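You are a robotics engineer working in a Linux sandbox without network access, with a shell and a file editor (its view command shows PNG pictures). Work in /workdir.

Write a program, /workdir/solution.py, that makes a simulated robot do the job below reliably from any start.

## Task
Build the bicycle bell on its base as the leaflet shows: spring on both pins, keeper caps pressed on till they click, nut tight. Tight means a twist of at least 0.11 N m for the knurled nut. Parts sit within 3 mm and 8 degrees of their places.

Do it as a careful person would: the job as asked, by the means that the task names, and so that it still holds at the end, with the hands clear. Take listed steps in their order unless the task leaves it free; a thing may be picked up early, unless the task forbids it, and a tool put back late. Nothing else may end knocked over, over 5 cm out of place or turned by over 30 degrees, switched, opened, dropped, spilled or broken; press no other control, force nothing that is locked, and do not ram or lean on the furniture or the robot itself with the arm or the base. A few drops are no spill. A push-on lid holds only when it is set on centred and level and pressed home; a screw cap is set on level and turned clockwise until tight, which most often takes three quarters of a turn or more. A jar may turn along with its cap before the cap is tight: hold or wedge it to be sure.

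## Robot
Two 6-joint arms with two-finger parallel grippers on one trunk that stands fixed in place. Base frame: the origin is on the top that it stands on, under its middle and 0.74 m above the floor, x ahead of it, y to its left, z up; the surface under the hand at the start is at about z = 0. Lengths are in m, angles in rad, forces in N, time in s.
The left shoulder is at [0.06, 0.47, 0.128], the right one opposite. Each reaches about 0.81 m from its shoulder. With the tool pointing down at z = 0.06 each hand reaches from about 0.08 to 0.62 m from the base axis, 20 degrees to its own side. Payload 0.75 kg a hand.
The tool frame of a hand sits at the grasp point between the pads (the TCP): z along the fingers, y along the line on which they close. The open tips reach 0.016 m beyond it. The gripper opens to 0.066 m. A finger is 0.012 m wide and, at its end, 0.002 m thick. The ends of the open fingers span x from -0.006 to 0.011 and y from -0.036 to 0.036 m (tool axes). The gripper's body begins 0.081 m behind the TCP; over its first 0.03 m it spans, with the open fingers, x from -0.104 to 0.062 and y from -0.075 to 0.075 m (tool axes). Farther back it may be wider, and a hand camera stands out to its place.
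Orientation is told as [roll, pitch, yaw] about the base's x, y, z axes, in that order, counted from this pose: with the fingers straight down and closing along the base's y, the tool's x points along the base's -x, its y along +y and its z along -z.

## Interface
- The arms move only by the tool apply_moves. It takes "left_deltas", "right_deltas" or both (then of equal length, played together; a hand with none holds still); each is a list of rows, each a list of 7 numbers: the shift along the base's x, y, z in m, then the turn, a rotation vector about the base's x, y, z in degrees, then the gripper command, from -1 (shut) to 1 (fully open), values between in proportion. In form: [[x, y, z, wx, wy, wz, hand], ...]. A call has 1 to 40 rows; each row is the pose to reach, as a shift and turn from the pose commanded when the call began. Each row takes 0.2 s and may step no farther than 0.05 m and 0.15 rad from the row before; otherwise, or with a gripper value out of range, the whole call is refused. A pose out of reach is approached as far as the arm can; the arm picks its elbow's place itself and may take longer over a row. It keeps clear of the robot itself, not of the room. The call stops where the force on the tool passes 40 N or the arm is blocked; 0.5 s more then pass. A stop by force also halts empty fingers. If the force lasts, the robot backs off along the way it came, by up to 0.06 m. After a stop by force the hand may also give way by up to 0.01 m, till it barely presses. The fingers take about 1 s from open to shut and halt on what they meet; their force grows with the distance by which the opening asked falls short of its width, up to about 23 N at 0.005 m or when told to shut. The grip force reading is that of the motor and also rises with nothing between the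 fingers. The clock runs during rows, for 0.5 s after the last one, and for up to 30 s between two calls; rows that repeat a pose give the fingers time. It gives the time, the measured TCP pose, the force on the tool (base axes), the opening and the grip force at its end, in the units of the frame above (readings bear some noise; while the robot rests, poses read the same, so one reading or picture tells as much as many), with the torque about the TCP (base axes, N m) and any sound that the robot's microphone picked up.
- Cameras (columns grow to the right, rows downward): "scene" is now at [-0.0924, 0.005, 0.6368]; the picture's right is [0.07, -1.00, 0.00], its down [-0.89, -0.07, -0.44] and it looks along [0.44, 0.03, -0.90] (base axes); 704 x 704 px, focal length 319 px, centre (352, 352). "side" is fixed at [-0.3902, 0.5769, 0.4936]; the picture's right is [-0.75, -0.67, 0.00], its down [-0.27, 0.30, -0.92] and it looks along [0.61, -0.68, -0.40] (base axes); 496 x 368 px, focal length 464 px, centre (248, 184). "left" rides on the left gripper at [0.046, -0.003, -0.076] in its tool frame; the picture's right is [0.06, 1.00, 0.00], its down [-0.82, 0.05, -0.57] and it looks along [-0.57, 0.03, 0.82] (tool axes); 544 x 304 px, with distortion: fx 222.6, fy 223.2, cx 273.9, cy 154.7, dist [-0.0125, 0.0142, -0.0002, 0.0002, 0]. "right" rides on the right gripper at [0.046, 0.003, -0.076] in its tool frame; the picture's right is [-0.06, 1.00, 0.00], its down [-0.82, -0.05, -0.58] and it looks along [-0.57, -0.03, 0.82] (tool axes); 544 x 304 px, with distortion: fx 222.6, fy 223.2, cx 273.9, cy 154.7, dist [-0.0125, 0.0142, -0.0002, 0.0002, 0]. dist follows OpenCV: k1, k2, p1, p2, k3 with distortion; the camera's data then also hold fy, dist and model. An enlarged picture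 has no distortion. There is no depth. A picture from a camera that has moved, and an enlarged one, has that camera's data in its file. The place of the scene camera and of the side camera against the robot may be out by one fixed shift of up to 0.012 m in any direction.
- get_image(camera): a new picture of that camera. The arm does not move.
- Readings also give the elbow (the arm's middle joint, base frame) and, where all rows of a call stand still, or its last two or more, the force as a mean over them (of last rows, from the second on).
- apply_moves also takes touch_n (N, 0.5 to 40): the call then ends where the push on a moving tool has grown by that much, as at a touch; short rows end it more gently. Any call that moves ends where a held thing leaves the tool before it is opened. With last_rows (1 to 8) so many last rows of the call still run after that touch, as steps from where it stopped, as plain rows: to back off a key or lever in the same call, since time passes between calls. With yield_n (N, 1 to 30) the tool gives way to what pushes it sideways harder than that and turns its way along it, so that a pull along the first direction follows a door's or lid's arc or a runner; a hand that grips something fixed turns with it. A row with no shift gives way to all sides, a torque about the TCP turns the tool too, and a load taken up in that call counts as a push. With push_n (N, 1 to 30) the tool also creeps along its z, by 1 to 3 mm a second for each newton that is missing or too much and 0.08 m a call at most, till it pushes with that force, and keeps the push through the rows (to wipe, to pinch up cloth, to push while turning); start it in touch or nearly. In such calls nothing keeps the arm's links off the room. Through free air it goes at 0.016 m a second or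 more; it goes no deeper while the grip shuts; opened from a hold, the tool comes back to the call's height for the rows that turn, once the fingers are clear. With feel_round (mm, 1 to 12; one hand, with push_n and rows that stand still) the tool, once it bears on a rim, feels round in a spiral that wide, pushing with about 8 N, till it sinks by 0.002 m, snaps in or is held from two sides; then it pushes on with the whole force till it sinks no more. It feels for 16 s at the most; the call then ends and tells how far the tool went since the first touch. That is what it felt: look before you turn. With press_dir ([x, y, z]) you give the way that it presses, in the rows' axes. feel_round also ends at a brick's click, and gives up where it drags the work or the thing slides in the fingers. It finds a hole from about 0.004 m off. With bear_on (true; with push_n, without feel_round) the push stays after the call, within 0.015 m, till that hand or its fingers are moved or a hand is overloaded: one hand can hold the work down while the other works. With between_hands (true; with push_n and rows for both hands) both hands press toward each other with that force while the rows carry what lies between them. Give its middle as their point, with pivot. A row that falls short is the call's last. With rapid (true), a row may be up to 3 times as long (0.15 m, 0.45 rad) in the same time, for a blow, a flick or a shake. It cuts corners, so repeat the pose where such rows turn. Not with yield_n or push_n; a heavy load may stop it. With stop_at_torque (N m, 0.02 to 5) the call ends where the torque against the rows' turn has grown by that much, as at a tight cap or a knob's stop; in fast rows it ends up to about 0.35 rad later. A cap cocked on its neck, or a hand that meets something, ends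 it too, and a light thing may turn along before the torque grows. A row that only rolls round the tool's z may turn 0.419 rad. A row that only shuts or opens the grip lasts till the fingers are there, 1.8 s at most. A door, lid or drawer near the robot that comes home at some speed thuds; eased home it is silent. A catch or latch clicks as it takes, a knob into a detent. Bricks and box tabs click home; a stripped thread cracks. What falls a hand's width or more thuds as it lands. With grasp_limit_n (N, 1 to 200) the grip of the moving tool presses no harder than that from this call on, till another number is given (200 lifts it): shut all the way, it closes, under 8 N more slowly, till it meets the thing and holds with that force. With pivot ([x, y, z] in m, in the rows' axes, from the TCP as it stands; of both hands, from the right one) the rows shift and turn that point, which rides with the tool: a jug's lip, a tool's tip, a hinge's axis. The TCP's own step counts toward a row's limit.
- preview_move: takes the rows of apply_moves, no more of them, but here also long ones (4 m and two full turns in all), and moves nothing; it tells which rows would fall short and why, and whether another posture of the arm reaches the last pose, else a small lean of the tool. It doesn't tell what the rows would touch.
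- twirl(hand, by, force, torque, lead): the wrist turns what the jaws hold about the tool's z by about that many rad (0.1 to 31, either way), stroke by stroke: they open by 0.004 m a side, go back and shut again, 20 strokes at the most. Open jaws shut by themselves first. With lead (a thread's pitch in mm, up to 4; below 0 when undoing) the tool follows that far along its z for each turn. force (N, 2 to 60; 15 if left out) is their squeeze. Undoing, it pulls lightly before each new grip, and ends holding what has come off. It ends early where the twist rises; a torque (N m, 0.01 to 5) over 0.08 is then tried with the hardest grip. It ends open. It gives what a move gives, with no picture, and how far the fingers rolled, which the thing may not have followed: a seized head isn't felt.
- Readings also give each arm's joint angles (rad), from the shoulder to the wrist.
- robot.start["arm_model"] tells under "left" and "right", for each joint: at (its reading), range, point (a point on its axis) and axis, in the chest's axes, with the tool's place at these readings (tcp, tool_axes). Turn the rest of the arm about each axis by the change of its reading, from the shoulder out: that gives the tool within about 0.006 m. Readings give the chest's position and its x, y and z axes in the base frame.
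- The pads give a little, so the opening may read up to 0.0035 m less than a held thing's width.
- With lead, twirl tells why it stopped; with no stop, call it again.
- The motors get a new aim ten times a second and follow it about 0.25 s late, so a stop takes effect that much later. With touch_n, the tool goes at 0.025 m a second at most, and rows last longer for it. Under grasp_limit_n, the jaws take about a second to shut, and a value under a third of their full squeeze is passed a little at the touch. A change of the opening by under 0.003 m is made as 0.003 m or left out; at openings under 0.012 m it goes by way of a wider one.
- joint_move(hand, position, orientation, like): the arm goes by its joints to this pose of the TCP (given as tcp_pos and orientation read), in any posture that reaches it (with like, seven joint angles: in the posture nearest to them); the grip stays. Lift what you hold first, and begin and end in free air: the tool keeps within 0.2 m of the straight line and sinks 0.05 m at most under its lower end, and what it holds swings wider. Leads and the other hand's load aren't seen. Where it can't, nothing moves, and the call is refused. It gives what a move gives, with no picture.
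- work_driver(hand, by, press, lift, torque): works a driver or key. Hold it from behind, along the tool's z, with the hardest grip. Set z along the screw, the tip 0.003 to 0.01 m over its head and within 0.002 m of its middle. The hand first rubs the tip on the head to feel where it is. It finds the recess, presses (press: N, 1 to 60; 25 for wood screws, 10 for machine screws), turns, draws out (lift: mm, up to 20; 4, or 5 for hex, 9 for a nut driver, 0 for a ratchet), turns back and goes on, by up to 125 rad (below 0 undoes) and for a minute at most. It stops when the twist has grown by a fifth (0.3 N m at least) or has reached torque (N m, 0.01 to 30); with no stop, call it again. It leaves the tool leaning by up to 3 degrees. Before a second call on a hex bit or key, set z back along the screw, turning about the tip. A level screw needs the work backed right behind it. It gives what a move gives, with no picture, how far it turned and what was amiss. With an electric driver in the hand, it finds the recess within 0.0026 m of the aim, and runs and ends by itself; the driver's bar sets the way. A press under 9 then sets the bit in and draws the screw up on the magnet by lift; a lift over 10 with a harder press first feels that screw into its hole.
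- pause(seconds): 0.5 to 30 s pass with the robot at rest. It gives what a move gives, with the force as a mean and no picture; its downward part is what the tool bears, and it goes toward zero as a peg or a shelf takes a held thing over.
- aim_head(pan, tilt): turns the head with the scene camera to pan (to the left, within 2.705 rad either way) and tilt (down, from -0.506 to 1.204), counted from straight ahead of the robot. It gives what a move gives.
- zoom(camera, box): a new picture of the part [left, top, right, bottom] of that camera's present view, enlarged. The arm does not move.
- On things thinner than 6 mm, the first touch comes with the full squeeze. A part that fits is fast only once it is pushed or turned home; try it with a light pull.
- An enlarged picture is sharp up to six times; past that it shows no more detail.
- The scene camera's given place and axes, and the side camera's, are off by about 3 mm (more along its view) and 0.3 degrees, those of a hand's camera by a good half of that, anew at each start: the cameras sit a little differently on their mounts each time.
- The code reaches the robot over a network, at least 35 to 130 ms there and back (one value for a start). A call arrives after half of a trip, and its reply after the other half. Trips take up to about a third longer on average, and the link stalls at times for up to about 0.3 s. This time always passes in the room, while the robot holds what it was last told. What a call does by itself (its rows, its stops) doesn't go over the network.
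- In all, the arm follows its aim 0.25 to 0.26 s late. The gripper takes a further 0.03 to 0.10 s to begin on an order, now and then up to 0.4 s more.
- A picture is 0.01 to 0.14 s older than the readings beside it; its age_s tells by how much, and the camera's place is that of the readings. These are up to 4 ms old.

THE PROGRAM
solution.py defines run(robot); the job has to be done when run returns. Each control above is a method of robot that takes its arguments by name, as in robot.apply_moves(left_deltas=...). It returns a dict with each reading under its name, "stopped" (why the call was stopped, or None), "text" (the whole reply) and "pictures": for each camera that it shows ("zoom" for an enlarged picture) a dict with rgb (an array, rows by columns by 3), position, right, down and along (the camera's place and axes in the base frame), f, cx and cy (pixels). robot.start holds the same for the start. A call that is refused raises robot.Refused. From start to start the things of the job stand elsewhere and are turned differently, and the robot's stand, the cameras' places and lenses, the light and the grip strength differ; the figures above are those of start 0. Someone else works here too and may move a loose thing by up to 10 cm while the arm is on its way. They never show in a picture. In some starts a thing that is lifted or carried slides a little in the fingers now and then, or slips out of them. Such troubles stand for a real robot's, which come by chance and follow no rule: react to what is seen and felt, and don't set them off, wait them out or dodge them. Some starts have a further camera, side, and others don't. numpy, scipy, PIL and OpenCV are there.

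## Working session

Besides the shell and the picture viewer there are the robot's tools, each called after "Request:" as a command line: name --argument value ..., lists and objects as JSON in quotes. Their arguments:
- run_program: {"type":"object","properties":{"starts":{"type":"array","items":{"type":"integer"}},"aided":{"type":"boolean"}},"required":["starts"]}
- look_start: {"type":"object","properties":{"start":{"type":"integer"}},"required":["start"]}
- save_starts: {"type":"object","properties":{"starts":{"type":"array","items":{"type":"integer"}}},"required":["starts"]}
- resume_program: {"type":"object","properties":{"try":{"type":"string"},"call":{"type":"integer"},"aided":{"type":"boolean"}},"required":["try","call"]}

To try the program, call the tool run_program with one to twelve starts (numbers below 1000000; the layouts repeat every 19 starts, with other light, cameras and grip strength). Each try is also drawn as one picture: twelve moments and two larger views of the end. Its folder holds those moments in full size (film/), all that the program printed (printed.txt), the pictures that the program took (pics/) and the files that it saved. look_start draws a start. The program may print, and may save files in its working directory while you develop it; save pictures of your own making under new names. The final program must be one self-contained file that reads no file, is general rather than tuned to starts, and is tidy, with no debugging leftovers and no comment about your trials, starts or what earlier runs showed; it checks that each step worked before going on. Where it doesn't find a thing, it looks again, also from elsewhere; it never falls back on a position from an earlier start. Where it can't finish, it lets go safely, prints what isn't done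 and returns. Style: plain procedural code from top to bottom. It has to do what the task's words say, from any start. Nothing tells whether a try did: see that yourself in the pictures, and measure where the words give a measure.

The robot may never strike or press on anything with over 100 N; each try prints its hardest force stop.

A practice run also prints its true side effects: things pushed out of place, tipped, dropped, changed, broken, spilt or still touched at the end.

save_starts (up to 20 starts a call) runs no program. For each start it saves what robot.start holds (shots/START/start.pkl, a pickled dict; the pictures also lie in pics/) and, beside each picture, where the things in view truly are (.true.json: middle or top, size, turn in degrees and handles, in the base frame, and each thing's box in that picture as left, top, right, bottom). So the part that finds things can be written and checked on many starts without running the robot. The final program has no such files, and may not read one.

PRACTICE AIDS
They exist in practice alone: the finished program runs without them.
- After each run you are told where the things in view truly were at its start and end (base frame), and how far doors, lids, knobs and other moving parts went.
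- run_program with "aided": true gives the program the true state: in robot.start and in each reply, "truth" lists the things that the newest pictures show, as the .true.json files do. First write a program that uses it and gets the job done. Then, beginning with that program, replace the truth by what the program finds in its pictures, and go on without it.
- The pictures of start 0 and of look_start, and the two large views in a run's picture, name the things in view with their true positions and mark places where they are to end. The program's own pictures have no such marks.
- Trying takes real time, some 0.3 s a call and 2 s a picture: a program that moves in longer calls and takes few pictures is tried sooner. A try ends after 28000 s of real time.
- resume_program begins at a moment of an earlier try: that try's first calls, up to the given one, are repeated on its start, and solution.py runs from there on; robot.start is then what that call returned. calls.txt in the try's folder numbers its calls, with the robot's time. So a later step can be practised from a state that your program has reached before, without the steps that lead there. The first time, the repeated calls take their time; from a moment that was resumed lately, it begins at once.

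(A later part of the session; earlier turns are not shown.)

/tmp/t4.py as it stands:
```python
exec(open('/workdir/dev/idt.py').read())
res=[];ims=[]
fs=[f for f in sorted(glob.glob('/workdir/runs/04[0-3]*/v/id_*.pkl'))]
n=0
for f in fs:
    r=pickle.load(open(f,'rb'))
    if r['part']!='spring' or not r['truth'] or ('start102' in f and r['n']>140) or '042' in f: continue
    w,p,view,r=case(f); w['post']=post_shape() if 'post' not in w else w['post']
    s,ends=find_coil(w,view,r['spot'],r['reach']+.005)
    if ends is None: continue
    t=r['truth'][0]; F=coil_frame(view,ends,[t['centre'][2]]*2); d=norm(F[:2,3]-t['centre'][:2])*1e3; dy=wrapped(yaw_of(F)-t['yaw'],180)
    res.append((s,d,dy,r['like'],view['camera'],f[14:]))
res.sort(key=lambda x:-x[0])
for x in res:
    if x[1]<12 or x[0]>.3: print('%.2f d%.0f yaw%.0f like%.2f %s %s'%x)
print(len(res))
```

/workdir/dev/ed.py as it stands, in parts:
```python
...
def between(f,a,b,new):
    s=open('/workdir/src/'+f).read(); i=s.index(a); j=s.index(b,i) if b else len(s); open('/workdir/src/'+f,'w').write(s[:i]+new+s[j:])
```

```bash
cd /workdir; cat > /tmp/e8.py <<'EOF'
exec(open('/workdir/dev/ed.py').read())
between('60_see.py','        along, across = (np.abs(a','        _, score, _, middle','''        slopes = (c * view["gx"] + s * view["gy"]).sum(2) / 0.08
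        # Ribs make the brightness both rise and fall within two millimetres; a plain edge does only one of these.
        rising, falling = (cv2.GaussianBlur((sign * slopes - 0.2).clip(0, 1), (0, 0), 0.6 * MM * scale) for sign in (1, -1))
        ribs = 2 * np.minimum(rising, falling) * shown
''')
EOF
python /tmp/e8.py; sed -i "s/or '042' in f/or '042' in f or '041_start4' in f/; s/x\[0\]>.3/x[0]>.16/" /tmp/t4.py; timeout 500 python /tmp/t4.py | cut -c1-70 | awk '{printf "%s\n",$0}' | head -120
```

```text
0.83 d3 yaw-3 like0.87 scene 041_start11/v/id_053.pkl
0.83 d3 yaw-3 like0.86 scene 041_start11/v/id_051.pkl
0.81 d4 yaw-1 like0.74 left 041_start11/v/id_056.pkl
0.81 d2 yaw0 like0.73 scene 040_start5/v/id_034.pkl
0.81 d2 yaw0 like0.65 scene 040_start5/v/id_035.pkl
0.80 d5 yaw0 like0.68 left 041_start12/v/id_052.pkl
0.80 d3 yaw-1 like1.26 left 041_start9/v/id_051.pkl
0.79 d4 yaw-0 like0.45 left 040_start11/v/id_080.pkl
0.78 d5 yaw2 like0.59 left 040_start11/v/id_152.pkl
0.78 d5 yaw2 like0.50 left 040_start11/v/id_147.pkl
0.78 d3 yaw-1 like1.21 left 041_start9/v/id_055.pkl
0.77 d1 yaw-2 like0.54 right 041_start8/v/id_066.pkl
0.77 d3 yaw0 like0.63 left 041_start3/v/id_053.pkl
0.76 d1 yaw-1 like0.76 left 040_start5/v/id_037.pkl
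0.76 d2 yaw-3 like0.81 scene 041_start9/v/id_049.pkl
0.76 d3 yaw-5 like0.52 left 043_start102/v/id_129.pkl
0.76 d5 yaw2 like0.53 scene 040_start11/v/id_144.pkl
0.75 d5 yaw2 like0.51 scene 040_start11/v/id_143.pkl
0.75 d4 yaw-5 like0.03 left 043_start102/v/id_090.pkl
0.75 d4 yaw-5 like0.03 left 043_start102/v/id_130.pkl
0.75 d3 yaw-5 like0.42 left 043_start102/v/id_089.pkl
0.74 d2 yaw0 like0.72 left 041_start14/v/id_069.pkl
0.73 d4 yaw0 like0.83 right 041_start8/v/id_061.pkl
0.73 d2 yaw1 like1.08 right 041_start8/v/id_059.pkl
0.73 d1 yaw-5 like0.06 left 043_start102/v/id_091.pkl
0.73 d2 yaw-1 like0.54 left 041_start14/v/id_052.pkl
0.72 d2 yaw0 like0.62 left 041_start14/v/id_077.pkl
0.71 d3 yaw-1 like0.51 scene 040_start11/v/id_039.pkl
0.71 d2 yaw0 like0.59 left 041_start14/v/id_073.pkl
0.71 d3 yaw-1 like0.45 scene 040_start11/v/id_038.pkl
0.71 d3 yaw-1 like0.49 scene 040_start11/v/id_076.pkl
0.71 d3 yaw-1 like0.46 scene 040_start11/v/id_077.pkl
0.71 d3 yaw-1 like0.04 left 043_start102/v/id_074.pkl
0.71 d1 yaw-5 like0.07 left 043_start102/v/id_131.pkl
0.70 d5 yaw-3 like0.09 left 043_start102/v/id_048.pkl
0.70 d7 yaw3 like0.12 left 043_start102/v/id_114.pkl
0.69 d2 yaw0 like0.67 left 041_start14/v/id_071.pkl
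0.69 d2 yaw1 like0.25 right 041_start8/v/id_058.pkl
0.68 d2 yaw0 like0.54 left 041_start14/v/id_075.pkl
0.68 d2 yaw-2 like0.55 scene 041_start14/v/id_066.pkl
0.67 d3 yaw-1 like0.27 left 040_start11/v/id_044.pkl
0.67 d1 yaw0 like0.49 left 041_start14/v/id_079.pkl
0.66 d2 yaw-2 like0.03 left 043_start102/v/id_133.pkl
0.65 d3 yaw-1 like0.07 left 043_start102/v/id_099.pkl
0.64 d2 yaw1 like0.61 scene 041_start3/v/id_050.pkl
0.64 d2 yaw1 like0.61 scene 041_start3/v/id_049.pkl
0.64 d6 yaw5 like0.16 left 043_start102/v/id_097.pkl
0.62 d3 yaw5 like0.57 left 043_start102/v/id_095.pkl
0.61 d3 yaw-1 like0.10 left 043_start102/v/id_052.pkl
0.60 d4 yaw8 like0.54 scene 043_start102/v/id_043.pkl
0.60 d6 yaw1 like0.87 scene 041_start12/v/id_050.pkl
0.53 d5 yaw-2 like0.10 left 043_start102/v/id_054.pkl
0.51 d2 yaw-0 like0.49 scene 041_start14/v/id_049.pkl
0.50 d2 yaw-0 like0.49 scene 041_start14/v/id_050.pkl
0.44 d2 yaw-3 like0.39 scene 041_start8/v/id_055.pkl
0.44 d2 yaw-3 like0.40 scene 041_start8/v/id_056.pkl
0.43 d722 yaw-42 like0.37 scene 041_start3/v/id_051.pkl
0.43 d600 yaw-54 like0.35 scene 041_start18/v/id_221.pkl
0.43 d600 yaw-54 like0.34 scene 041_start18/v/id_082.pkl
0.43 d600 yaw-54 like0.37 scene 041_start18/v/id_129.pkl
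0.43 d601 yaw-32 like0.34 scene 041_start18/v/id_059.pkl
0.43 d600 yaw-54 like0.34 scene 041_start18/v/id_106.pkl
0.43 d600 yaw-54 like0.28 scene 041_start18/v/id_187.pkl
0.43 d600 yaw-54 like0.27 scene 041_start18/v/id_152.pkl
0.40 d2 yaw-3 like0.08 left 043_start102/v/id_135.pkl
0.36 d2 yaw1 like0.12 left 043_start102/v/id_101.pkl
0.34 d585 yaw-49 like0.38 scene 043_start102/v/id_110.pkl
0.34 d585 yaw-49 like0.16 scene 043_start102/v/id_070.pkl
0.34 d585 yaw-49 like0.24 scene 043_start102/v/id_044.pkl
0.23 d351 yaw-47 like0.32 left 040_start11/v/id_063.pkl
0.23 d10 yaw-70 like0.10 right 040_start9/v/id_141.pkl
0.22 d85 yaw-9 like0.06 right 040_start9/v/id_148.pkl
0.22 d86 yaw-9 like0.05 right 040_start9/v/id_131.pkl
0.22 d12 yaw-85 like0.10 right 040_start9/v/id_107.pkl
0.21 d40 yaw56 like0.04 left 043_start102/v/id_050.pkl
0.21 d55 yaw10 like0.07 right 040_start11/v/id_058.pkl
0.21 d88 yaw-21 like0.03 right 040_start9/v/id_097.pkl
0.20 d89 yaw-27 like0.05 right 040_start9/v/id_114.pkl
0.20 d4 yaw-1 like0.09 right 040_start9/v/id_072.pkl
0.20 d290 yaw44 like0.18 left 040_start11/v/id_052.pkl
0.19 d208 yaw-71 like0.05 left 040_start9/v/id_037.pkl
0.19 d208 yaw-71 like0.06 left 040_start9/v/id_054.pkl
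0.19 d40 yaw44 like0.03 right 043_start102/v/id_123.pkl
0.18 d40 yaw44 like0.04 right 043_start102/v/id_083.pkl
0.18 d39 yaw-78 like0.01 left 043_start102/v/id_116.pkl
220
```

```bash
cd /workdir; wc -l src/*.py; cat solution.py
```

```text
    20 src/00_head.py
   232 src/10_geom.py
   251 src/20_shapes.py
   179 src/30_fit.py
   266 src/40_arm.py
   179 src/50_clear.py
   402 src/60_see.py
   327 src/70_plan.py
   591 src/80_act.py
   304 src/90_run.py
  2751 total
exec(open('/workdir/dev/base.py').read())
def run(robot): dev_run(robot)
```

```bash
cd /workdir; cat src/60_see.py
```

```text
# ---------------------------------------------------------------- finding things

WORK_AREA = np.array([[-0.06, -0.52], [0.56, 0.52]])
LEVELS = [DISH_HEIGHT, BOARD_TOP, 6 * MM, 0.0]
# The ways in which a part rests: by how many degrees it leans, and toward which of its own directions.
SIDES = dict(lever=[(0, 0), (169, 45), (90, 143), (90, -65)],
             spring=[(lean, 90) for lean in (0, 45, -45, 90)],
             rotor=[(lean, 90) for lean in (0, 45, -45, 90, -90, 180)] + [(28, 0), (-28, 0)])


def lens_of(picture, tool=np.eye(4)):
    """A camera's lens, and its place on the tool or in the room."""
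    return dict(mount=inverse(tool) @ prepared(picture)["frame"], f=picture["f"], cx=picture["cx"], cy=picture["cy"],
                size=np.array(picture["rgb"].shape[1::-1]), table=None)


def zoom_on(world, camera, points=None, spare=0.0):
    """An enlarged picture of the points and so much (m) around them, or the whole picture."""
    lens, hand = world["lenses"][camera], world["hands"].get(camera)
    mend = true_tool(hand) @ inverse(hand["read"]) if hand else pose(world["shift"])
    frame, size = mend @ (hand["read"] if hand else np.eye(4)) @ lens["mount"], lens["size"]
    low, high = np.zeros(2), size
    if points is not None:
        pixels = project(dict(lens, frame=frame), points).reshape(-1, 2)
        extra = spare * lens["f"] / norm(np.reshape(points, (-1, 3)).mean(0) - frame[:3, 3])
        low, high = (pixels.min(0) - extra).clip(0, size), (pixels.max(0) + extra).clip(0, size)
        sides = np.maximum(high - low, size / 6)
        low = ((low + high - sides) / 2).clip(0, size - sides)
        high = low + sides
    view = prepared(world["robot"].zoom(camera=camera, box=np.r_[low, high].round().astype(int).tolist())["pictures"]["zoom"])
    view.update(frame=mend @ view["frame"], camera=camera)
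    return view


def in_picture(view, point, border):
    pixel = project(view, point)
    return ((pixel > border) & (pixel < view["size"] - border)).all()


def in_work_area(points):
    return ((points[..., :2] > WORK_AREA[0]) & (points[..., :2] < WORK_AREA[1])).all(-1)


def ground(view, height=0.0):
    """Where each pixel's line of sight meets a level plane, and whether that is in the work area."""
    pixels = np.stack(np.meshgrid(*map(np.arange, view["rgb"].shape[1::-1])), -1)
    points = at_height(view, pixels, height)
    return points, in_work_area(points) & ((points - view["frame"][:3, 3]) @ view["frame"][:3, 2] > 0)


def silhouette(view, placed, grow=0.0):
    """Mask of the pixels that the shapes cover, grown by so much (m)."""
    mask = np.zeros(view["rgb"].shape[:2], np.uint8)
    for shape, frame in placed:
        for solid in shape["solids"]:
            points = carry(frame, solid["skin"] if solid["radius"] > 0.1 else solid["corners"])
            depths = carry(inverse(view["frame"]), points)[:, 2]
            if (depths > 0.02).sum() > 2:
                hull = cv2.convexHull(project(view, points[depths > 0.02]).clip(-9000, 9000).round().astype(np.int32))
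                cv2.fillConvexPoly(mask, hull, 1)
                cv2.polylines(mask, [hull], True, 1, int(2 * grow * view["f"] / depths[depths > 0.02].mean()) + 1)
    return mask > 0


def tones(view):
    """Logarithms of red over green, of blue over green, and of the brightness."""
    logs = np.log(view["smooth"] + 4.0)
    return np.dstack([logs[..., 0] - logs[..., 1], logs[..., 2] - logs[..., 1], np.log(view["smooth"].mean(2) + 4.0)])


def learn_table(world, view):
    """Notes the table's colour in this camera; all other colours are told against it."""
    shades = tones(view)
    bare = ground(view)[1] & ~silhouette(view, standing(world)) & (shades[..., 0] > 0.1) & (shades[..., 2] > 3.8)
    lens = world["lenses"][view["camera"]]
    if bare.mean() > 0.05 or lens["table"] is None:
        lens["table"] = np.median(shades[bare], axis=0) if bare.any() else world["lenses"]["scene"]["table"]


def colour_mask(world, view, colour):
    red, blue, light = np.moveaxis(tones(view) - world["lenses"][view["camera"]]["table"], -1, 0)
    if colour == "red":
        return red > 0.4
    if colour == "blue":
        return (red < -0.45) & (blue > 0.5)
    if colour == "gold":
        return (blue < -0.42) & (red < 0.3)
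    grey = (blue - red > 0.24) & (blue - red < 0.95) & (blue > 0.06)
    return grey & (light > -0.1) if colour == "white" else grey & (light < -0.45) if colour == "black" else grey


def blobs(mask, smoothing=0):
    """The pixels of each patch of the mask, largest first."""
    mask = mask.astype(np.uint8)
    if smoothing:
        mask = cv2.morphologyEx(mask, cv2.MORPH_OPEN, np.ones((smoothing, smoothing), np.uint8))
    _, labels, stats, _ = cv2.connectedComponentsWithStats(mask)
    order = [index for index in np.argsort(-stats[:, 4]) if index and stats[index, 4] > 5]
    return [np.argwhere(labels == index)[:, ::-1] for index in order[:30]]


def area_of(view, pixels):
    """The area that a patch on the table turns toward the camera."""
    ray = at_height(view, pixels.mean(0), 0.01) - view["frame"][:3, 3]
    return len(pixels) * (ray @ view["frame"][:3, 2]) ** 3 / norm(ray) / view["f"] ** 2


def standing(world, but=None):
    """All that is known to stand on the table, as shapes with their frames."""
    held = [hand["held"] for hand in world["hands"].values()] + [but]
    return world["fixed"] + [(part["shape"], part["frame"]) for part in world["parts"]
                             if part["frame"] is not None and not any(part is other for other in held)]


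def find_leaflet(world, view):
    points, inside = ground(view)
    for pixels in blobs(colour_mask(world, view, "white") & inside & (points[..., 0] > 0.15), 3)[:3]:
        hull = cv2.convexHull(at_height(view, pixels, 0)[:, :2].astype(np.float32))
        hull = cv2.approxPolyDP(hull, 0.008, True)[:, 0]
        feet = [(a, b) for a, b in zip(hull, np.roll(hull, 1, 0)) if 0.3 < norm(a - b) < 0.5]
        if feet:
            first, second = min(feet, key=lambda ends: norm(ends[0] + ends[1]))
            inward = np.cross(UP, [*(first - second), 0])
            inward *= np.sign(inward[:2] @ (first + second))
            return pose([*(first + second) / 2, 0], turn(UP * math.atan2(inward[1], inward[0])))
    return None


def find_stand(world, view):
    """The bell's frame, sought around each blue patch that may be the stand's block."""
    shape, best = stand_shape(), (None, 0.0)
    for pixels in blobs(colour_mask(world, view, "blue") & ground(view)[1] & ~silhouette(view, world["fixed"], 8 * MM), 3)[:3]:
        block = at_height(view, pixels.mean(0), 0.055)
        close = zoom_on(world, view["camera"], block, 0.115)
        guesses = [pose([*block[:2], DISH_HEIGHT]) @ spun(z=yaw) @ pose([-0.062, 0, 0]) for yaw in range(0, 360, 6)]
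        best = max(best, locate(shape, guesses, [close], spread(20, 8, 0.3, 4), 0.025)[:2], key=lambda item: item[1])
    trace('stand', best[1])
    return best[0] if best[1] > 0.35 else None


def flat_on_table(view, frame):
    """A board's frame, levelled and moved along the line of sight onto the table."""
    top = at_height(view, project(view, carry(frame, BOARD_TOP * UP)), BOARD_TOP)
    return pose(top - BOARD_TOP * UP, turn(UP * math.radians(yaw_of(frame))))


def find_board(world, view, shape, before):
    """A board's frame: where it was before, or else sought by the pattern of the things on it and checked by its edges."""
    if before is not None:
        close = zoom_on(world, view["camera"], before[:3, 3], 0.15)
        seen, match, _ = locate(shape, [before], [close], spread(10, 1, 0.2, 2), 0.015)
        if match > 0.28:
            return flat_on_table(view, seen)
    mask = colour_mask(world, view, "grey") | colour_mask(world, view, "red")
    patches = blobs(mask & ground(view)[1] & ~silhouette(view, world["fixed"], 2 * MM))
    spots = [at_height(view, pixels.mean(0), 0.025)[:2] for pixels in patches if 3e-5 < area_of(view, pixels) < 2e-3]
    guesses = []
    for first, second in itertools.permutations(spots, 2):
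        for a, b in itertools.combinations(shape["marks"], 2):
            if abs(norm(first - second) - norm(a - b)) < 0.01:
                axes = turn(UP * (math.atan2(*(first - second)[::-1]) - math.atan2(*(a - b)[::-1])))
                frame = pose([*(first + second - axes[:2, :2] @ (a + b)) / 2, 0], axes)
                misses = np.linalg.norm((shape["marks"] @ axes[:2, :2].T + frame[:2, 3])[:, None] - spots, axis=2).min(1)
                guesses.append((np.exp(-(misses / 0.012) ** 2).sum(), frame))
    best, tried = (None, 0.0), []
    for score, guess in sorted(guesses, key=lambda item: -item[0]):
        if score > 2.2 and len(tried) < 4 and all(norm(gap(guess, other)[:3]) > 0.02 for other in tried):
            tried.append(guess)
            close = zoom_on(world, view["camera"], guess[:3, 3], 0.15)
            guesses = [guess @ spun(z=yaw) for yaw in (-4, -2, 0, 2, 4)]
            fit = locate(shape, guesses, [close], spread(10, 1, 0.2, 2), 0.015)
            trace('board', score, fit[1])
            best = max(best, (fit[0], fit[1] * score / 4), key=lambda item: item[1])
    return flat_on_table(view, best[0]) if best[1] > 0.2 else None


def support_under(world, view, pixel):
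    """The height of the level surface that a line of sight meets first: the dish, a board, the plate or the table."""
    blocks = obstacles([item for item in world["fixed"][1:] if item[0] is not world["leaflet"]])
    for height in LEVELS[:-1]:
        if room_for(blocks, at_height(view, [pixel], height + 6 * MM) - 8 * MM * UP)[0] < 0:
            return height
    return 0.0


def lying_poses(part):
    """The turns in which a part may have come to rest, in one list for each side that it may lie on."""
    if part["kind"] == "dome":
        return [[np.eye(4)] + [spun(z=yaw) @ spun(x=18) for yaw in range(0, 360, 45)]]
    if part["kind"] == "gear" or not part["period"]:
        phases = [spun(z=yaw) for yaw in ((0, 4, -4, 8) if part["period"] else (0,))]
        sideways = [[spun(z=quarter + yaw) @ spun(y=90) for yaw in range(0, 90, 18)] for quarter in range(0, 360, 90)]
        return [phases, [phase @ spun(y=180) for phase in phases], *sideways]
    return [[spun(z=yaw) @ spun(y=lean) @ spun(z=-toward) for yaw in range(0, part["period"], 12)]
            for lean, toward in SIDES[part["kind"]]]


def finger_cover(hand):
    return fingers_shape(hand["opening"]), grip_frame(hand), 1.0 * MM


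def covers_for(world, view, part):
    """What may hide a loose part in this view: the fingers before a hand's camera, the stand and what is built on it."""
    hand = world["hands"].get(view["camera"])
    built = [(other["shape"], other["frame"], 0.3 * MM) for other in world["parts"] if other["built"] and other is not part]
    return ([finger_cover(hand)] if hand else []) + [(world["stand"], world["bell"], 0.0)] + built


def unexplained(pixels, normals, known, scale):
    """For each edge point, whether no edge of a known thing runs there too. The scale is in pixels per m."""
    apart = pixels[:, None] - known[0]
    near = (np.abs((apart * known[1]).sum(2)) < 1.2 * MM * scale) & (np.linalg.norm(apart, axis=2) < 2.5 * MM * scale)
    return ~(near & (np.abs(normals @ known[1].T) > 0.9)).any(1)


def all_round(pixels, borne, scale):
    """The mean of how well the edge points are borne out, by length of edge, with the worst sides counted twice."""
    cells = np.unique(np.round(pixels / (1.2 * MM * scale)), axis=0, return_inverse=True)[1].ravel()
    weights = 1 / np.bincount(cells)[cells]
    sides = (np.arctan2(*(pixels - np.average(pixels, 0, weights)).T) * 3 / np.pi + 3).astype(int)
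    means = sorted(np.average(borne[sides == side], 0, weights[sides == side]) for side in set(sides))
    return 0.6 * np.average(borne, 0, weights) + 0.6 * np.mean(means[:2])


def likeness(world, view, part, frame, covers, known):
    """How well a fit is borne out: by edges that nothing else accounts for, by its colour, and by standing out."""
    placed, scale = [(part["shape"], frame)], view["f"] / norm((frame - view["frame"])[:3, 3])
    _, _, pixels, normals = seen_edges(part["shape"], frame, view, covers)
    seen = ~silhouette(view, [cover[:2] for cover in covers[:view["camera"] in world["hands"]]], MM)
    inside = silhouette(view, placed) & seen
    around = silhouette(view, placed, 4 * MM) & ~silhouette(view, placed, MM) & seen
    if min(inside.sum(), around.sum()) < 20 or len(pixels) < 12:
        return 0.0
    offsets, strengths = edge_peaks(view, pixels, normals, 4)
    borne = (strengths * np.exp(-0.5 * (offsets / 1.2) ** 2)).max(1)
    match = all_round(pixels, borne * (0.25 + 0.75 * unexplained(pixels, normals, known, scale)), scale)
    match *= min(1, 0.35 + len(pixels) / len(seen_edges(part["shape"], frame, view, border=-2000)[0]))
    bore = part["shape"].get("bore")
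    if bore and len(seen_edges(bore, frame, view, covers)[0]) > 20:
        match *= min(1.2, 0.5 + refine(bore, frame, [view], frame, spread(0.3, 0.3, 0.1, 0.1), covers, (1.5, 1.0))[1])
    if part["kind"] == "spring":
        along = unit(project(view, carry(frame, [MM, 0, 0])) - project(view, frame[:3, 3]))
        ribs = np.abs(along[0] * view["gx"] + along[1] * view["gy"]).sum(2)[inside]
        match *= min(1.35, np.median(ribs) / 0.06)
    if part["kind"] in ("lever", "rotor") and lean_of(frame) > 135:
        match *= 0.75
    shades, colour = tones(view), colour_mask(world, view, part["colour"])
    odd = np.linalg.norm((shades[inside] - np.median(shades[around], axis=0)) * [2, 2, 1], axis=1) > 0.3
    match *= min(1, 0.3 + 2 * odd.mean()) * min(1, (0.6 if part["colour"] == "grey" else 0.25) + 1.2 * colour[inside].mean())
    return match * (1 - 0.3 * colour[around].mean())


def settled(part, frame):
    """Of the frames in which a part looks the same: right side up and, if it is round, with its y level."""
    if part["kind"] in ("ring", "spring") and frame[2, 2] < 0:
        frame = frame @ pose(2 * part["middle"]) @ spun(x=180)
    if part["kind"] == "spring" and abs(frame[2, 0]) < 0.2 and frame[2, 3] < DISH_HEIGHT - 0.01:
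        frame = nudged(frame, np.r_[0, 0, 0, np.cross(frame[:3, 0], unit(frame[:3, 0] * [1, 1, 0]))])
    if part["kind"] in ("cap", "nut") and lean_of(frame) < 25:
        frame = pose(carry(frame, part["middle"]) - part["middle"])
    return frame if part["period"] else frame @ spun(z=math.degrees(math.atan2(frame[2, 1], frame[2, 0])))


def on_peg(part, frame):
    return part["peg"] is not None and norm((frame - part["peg"])[:3, 3] * [1, 1, 2]) < 7 * MM and lean_of(frame) < 15


def rested(world, part, frame, eye):
    """The frame, moved along the line of sight till the part lies on something. None if it can lie on nothing."""
    blocks, lowest = obstacles(world["fixed"]), carry(frame, part["corners"])[:, 2].min()
    if lowest > DISH_HEIGHT + 3 * MM and norm((frame - world["bell"])[:2, 3]) < 0.045:
        return frame
    ray = unit(carry(frame, part["middle"]) - eye)
    if part["peg"] is not None and lean_of(frame) < 15:
        result = shifted(frame, ray * (part["peg"] - frame)[2, 3] / ray[2])
        if on_peg(part, result):
            return result
    for level in sorted(LEVELS, key=lambda level: abs(level - lowest)):
        result = shifted(frame, ray * (level - lowest) / ray[2])
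        x, y, z = carry(result, part["middle"])
        inner, under = room_for(blocks, np.array([[x, y, 0.3 * level + 0.7 * z], [x, y, level - 2 * MM]]))
        if inner > 0 > under and abs(level - lowest) < 0.03 and in_work_area(np.array([x, y])):
            return result
    return None


def find_coil(world, view, spot, reach):
    """The most ribbed strip of the coil's size near a spot: how ribbed it is (0 to 1), and the pixels of its ends."""
    scale, best = view["f"] / norm(spot - view["frame"][:3, 3]), (0.0, None)
    shown, half = ~silhouette(view, [(world["post"], world["bell"])], MM), int(0.011 * scale)
    near = cv2.circle(np.zeros(shown.shape, np.uint8), np.round(project(view, spot)).astype(int), int(reach * scale), 1, -1)
    rows, columns = np.mgrid[-half:half + 1, -half:half + 1] / scale
    for angle in np.arange(36 * near.any()) * np.pi / 36:
        c, s = math.cos(angle), math.sin(angle)
        strip = ((abs(c * columns + s * rows) < 0.0105) & (abs(c * rows - s * columns) < 2.7 * MM)).astype(np.float32)
        slopes = (c * view["gx"] + s * view["gy"]).sum(2) / 0.08
        # Ribs make the brightness both rise and fall within two millimetres; a plain edge does only one of these.
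        rising, falling = (cv2.GaussianBlur((sign * slopes - 0.2).clip(0, 1), (0, 0), 0.6 * MM * scale) for sign in (1, -1))
        ribs = 2 * np.minimum(rising, falling) * shown
        _, score, _, middle = cv2.minMaxLoc(cv2.filter2D(ribs, -1, strip / strip.sum()), near)
        best = max(best, (score, middle + half * np.array([[c, s], [-c, -s]])), key=lambda item: item[0])
    return best


def coil_frame(view, ends, heights):
    """The frame of a spring whose coil's ends show at these pixels, and lie at these heights."""
    first, second = (at_height(view, end, height) for end, height in zip(ends, heights))
    along = unit(second - first)
    across = unit(np.cross(UP, along))
    return pose((first + second) / 2, np.c_[along, across, np.cross(along, across)])


def identify(world, part, camera, spot, reach):
    """Fits the part, in any way it may lie, to what shows near a spot. Gives its frame and the likeness."""
    view = zoom_on(world, camera, spot, part["radius"] + reach + 8 * MM)
    pixel, eye, covers, fits = project(view, spot), view["frame"][:3, 3], covers_for(world, view, part), []
    floor = DISH_HEIGHT if spot[2] > DISH_HEIGHT else support_under(world, view, pixel)
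    depth = 12 if camera in world["hands"] else 4
    for turns in lying_poses(part):
        heights = [floor - carry(turned, part["corners"] - part["middle"])[:, 2].min() for turned in turns]
        guesses = [pose(at_height(view, pixel, height)) @ turned @ pose(-part["middle"]) for turned, height in zip(turns, heights)]
        fits += fits_near(part["shape"], guesses, [view], spread(15, depth, 10, 12), reach, covers, 3)
    if part["peg"] is not None and norm((carry(part["peg"], part["middle"]) - spot)[:2]) < reach + 0.015:
        fits += fits_near(part["shape"], [part["peg"]], [view], spread(15, depth / 3, 2, 8), 0.012, covers, 2)
    nearby = [item for item in standing(world, part)[1:] if norm((item[1][:3, 3] - spot)[:2]) < 0.2]
    known = seen_edges(dict(pieces=[(world["stand"], world["bell"])] + nearby), np.eye(4), view)[2:]
    best = fits[0][0], 0.0
    for seen, match, _ in sorted(fits, key=lambda fit: -fit[1]):
        frame = rested(world, part, settled(part, seen), eye) if 1.5 * match > best[1] else None
        if frame is not None:
            # A fit that must be moved far along the line of sight is of the wrong size.
            stretch = norm(carry(frame, part["middle"]) - eye) / norm(carry(seen, part["middle"]) - eye)
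            like = likeness(world, view, part, seen, covers, known) * math.exp(-((stretch - 1) / 0.12) ** 2)
            best = max(best, (frame, like), key=lambda item: item[1])
    trace_view('identify', view, [(part["shape"], best[0])], covers)
    trace_identify(world, part, view, spot, reach, *best)
    return best


def seek_in(world, part, view):
    """The best fit of a part among the patches of its colour that nothing known accounts for."""
    mask = colour_mask(world, view, part["colour"]) & ground(view, 0.01)[1]
    light, contrast = tones(view)[..., 2], {"grey": 1, "black": -1}.get(part["colour"], 0)
    fingers = [finger_cover(hand)[:2] for name, hand in world["hands"].items() if name == view["camera"]]
    for shape, frame in standing(world, part) + fingers:
        for solid in shape["solids"]:
            region = silhouette(view, [(dict(solids=[solid]), frame)], (3 if contrast else 1) * MM + 0.05 * solid["radius"])
            if not solid.get("flat"):
                mask &= ~region
            elif contrast and shape is world["stand"] and region.any():
                mask &= ~region | (contrast * (light - np.median(light[region])) > 0.35)
    best = None, 0.0
    patches = blobs(cv2.morphologyEx(mask.astype(np.uint8), cv2.MORPH_CLOSE, np.ones((3, 3), np.uint8)), 2)
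    spots = [at_height(view, pixels.mean(0), support_under(world, view, pixels.mean(0)) + 0.01)
             for pixels in patches if 0.1 < area_of(view, pixels) / part["radius"] ** 2 < 6]
    blocks = obstacles(world["fixed"])
    spots = [spot for spot in spots if room_for(blocks, spot[None])[0] > 3 * MM]
    if part["peg"] is not None and in_picture(view, part["peg"][:3, 3], 20):
        spots.insert(0, carry(part["peg"], part["middle"]))
    decoys = [carry(decoy, part["middle"]) for decoy, _ in part["decoys"]]
    for spot in [spot for spot in spots if all(norm((spot - decoy)[:2]) > 0.015 for decoy in decoys)][:5]:
        fit = identify(world, part, view["camera"], spot, 0.004 + 0.5 * part["radius"])
        best = max(best, fit, key=lambda item: item[1])
    return best


def strange_spots(world, part, view):
    """The places in the dish with the most edges that nothing known accounts for."""
    placed = [(world["stand"], world["bell"])] + [(other["shape"], other["frame"]) for other in world["parts"] if other["built"]]
    ribbed = [(world["post"], world["bell"])] + [(other["shape"], other["frame"]) for other in world["parts"]
                                                 if other["built"] and other["kind"] == "spring"]
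    scale, level = view["f"] / norm((world["bell"] - view["frame"])[:3, 3]), DISH_HEIGHT + 6 * MM
    edges = np.sqrt((view["gx"] ** 2 + view["gy"] ** 2).sum(2))
    edges = (edges - 3 * view["grain"]).clip(0, 0.05)
    for pixel in seen_edges(dict(pieces=placed[::-1]), np.eye(4), view)[2]:
        cv2.circle(edges, np.round(pixel).astype(int), round(1.3 * MM * scale), 0, -1)
    edges[silhouette(view, ribbed + [finger_cover(world["hands"][view["camera"]])[:2]], 1.5 * MM)] = 0
    edges[np.linalg.norm((ground(view, level)[0] - world["bell"][:3, 3])[..., :2], axis=2) > 0.045] = 0
    density, spots = cv2.GaussianBlur(edges, (0, 0), 0.5 * part["radius"] * scale), []
    for _ in range(3):
        pixel = cv2.minMaxLoc(density)[3]
        cv2.circle(density, pixel, round(part["radius"] * scale), 0, -1)
        spots.append(at_height(view, pixel, level))
    return spots


def seek_in_dish(world, part, hand):
    """The best fit of a part among the things in the dish, as a hand's camera shows it."""
    view = zoom_on(world, hand["name"], carry(world["bell"], world["dish"]["points"]), 0.01)
    fits = [identify(world, part, hand["name"], spot, 0.004 + 0.4 * part["radius"]) for spot in strange_spots(world, part, view)]
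    return max(fits, key=lambda item: item[1])


def whole_table(world):
    return zoom_on(world, "scene", [[x, y, 0] for x in WORK_AREA[:, 0] for y in WORK_AREA[:, 1]])


def table_views(world):
    """The work area in three overlapping pictures of the scene camera."""
    return [zoom_on(world, "scene", [[x, y + side, 0] for x in WORK_AREA[:, 0] for side in (-0.19, 0.19)])
            for y in (0, 0.32, -0.32)]
```

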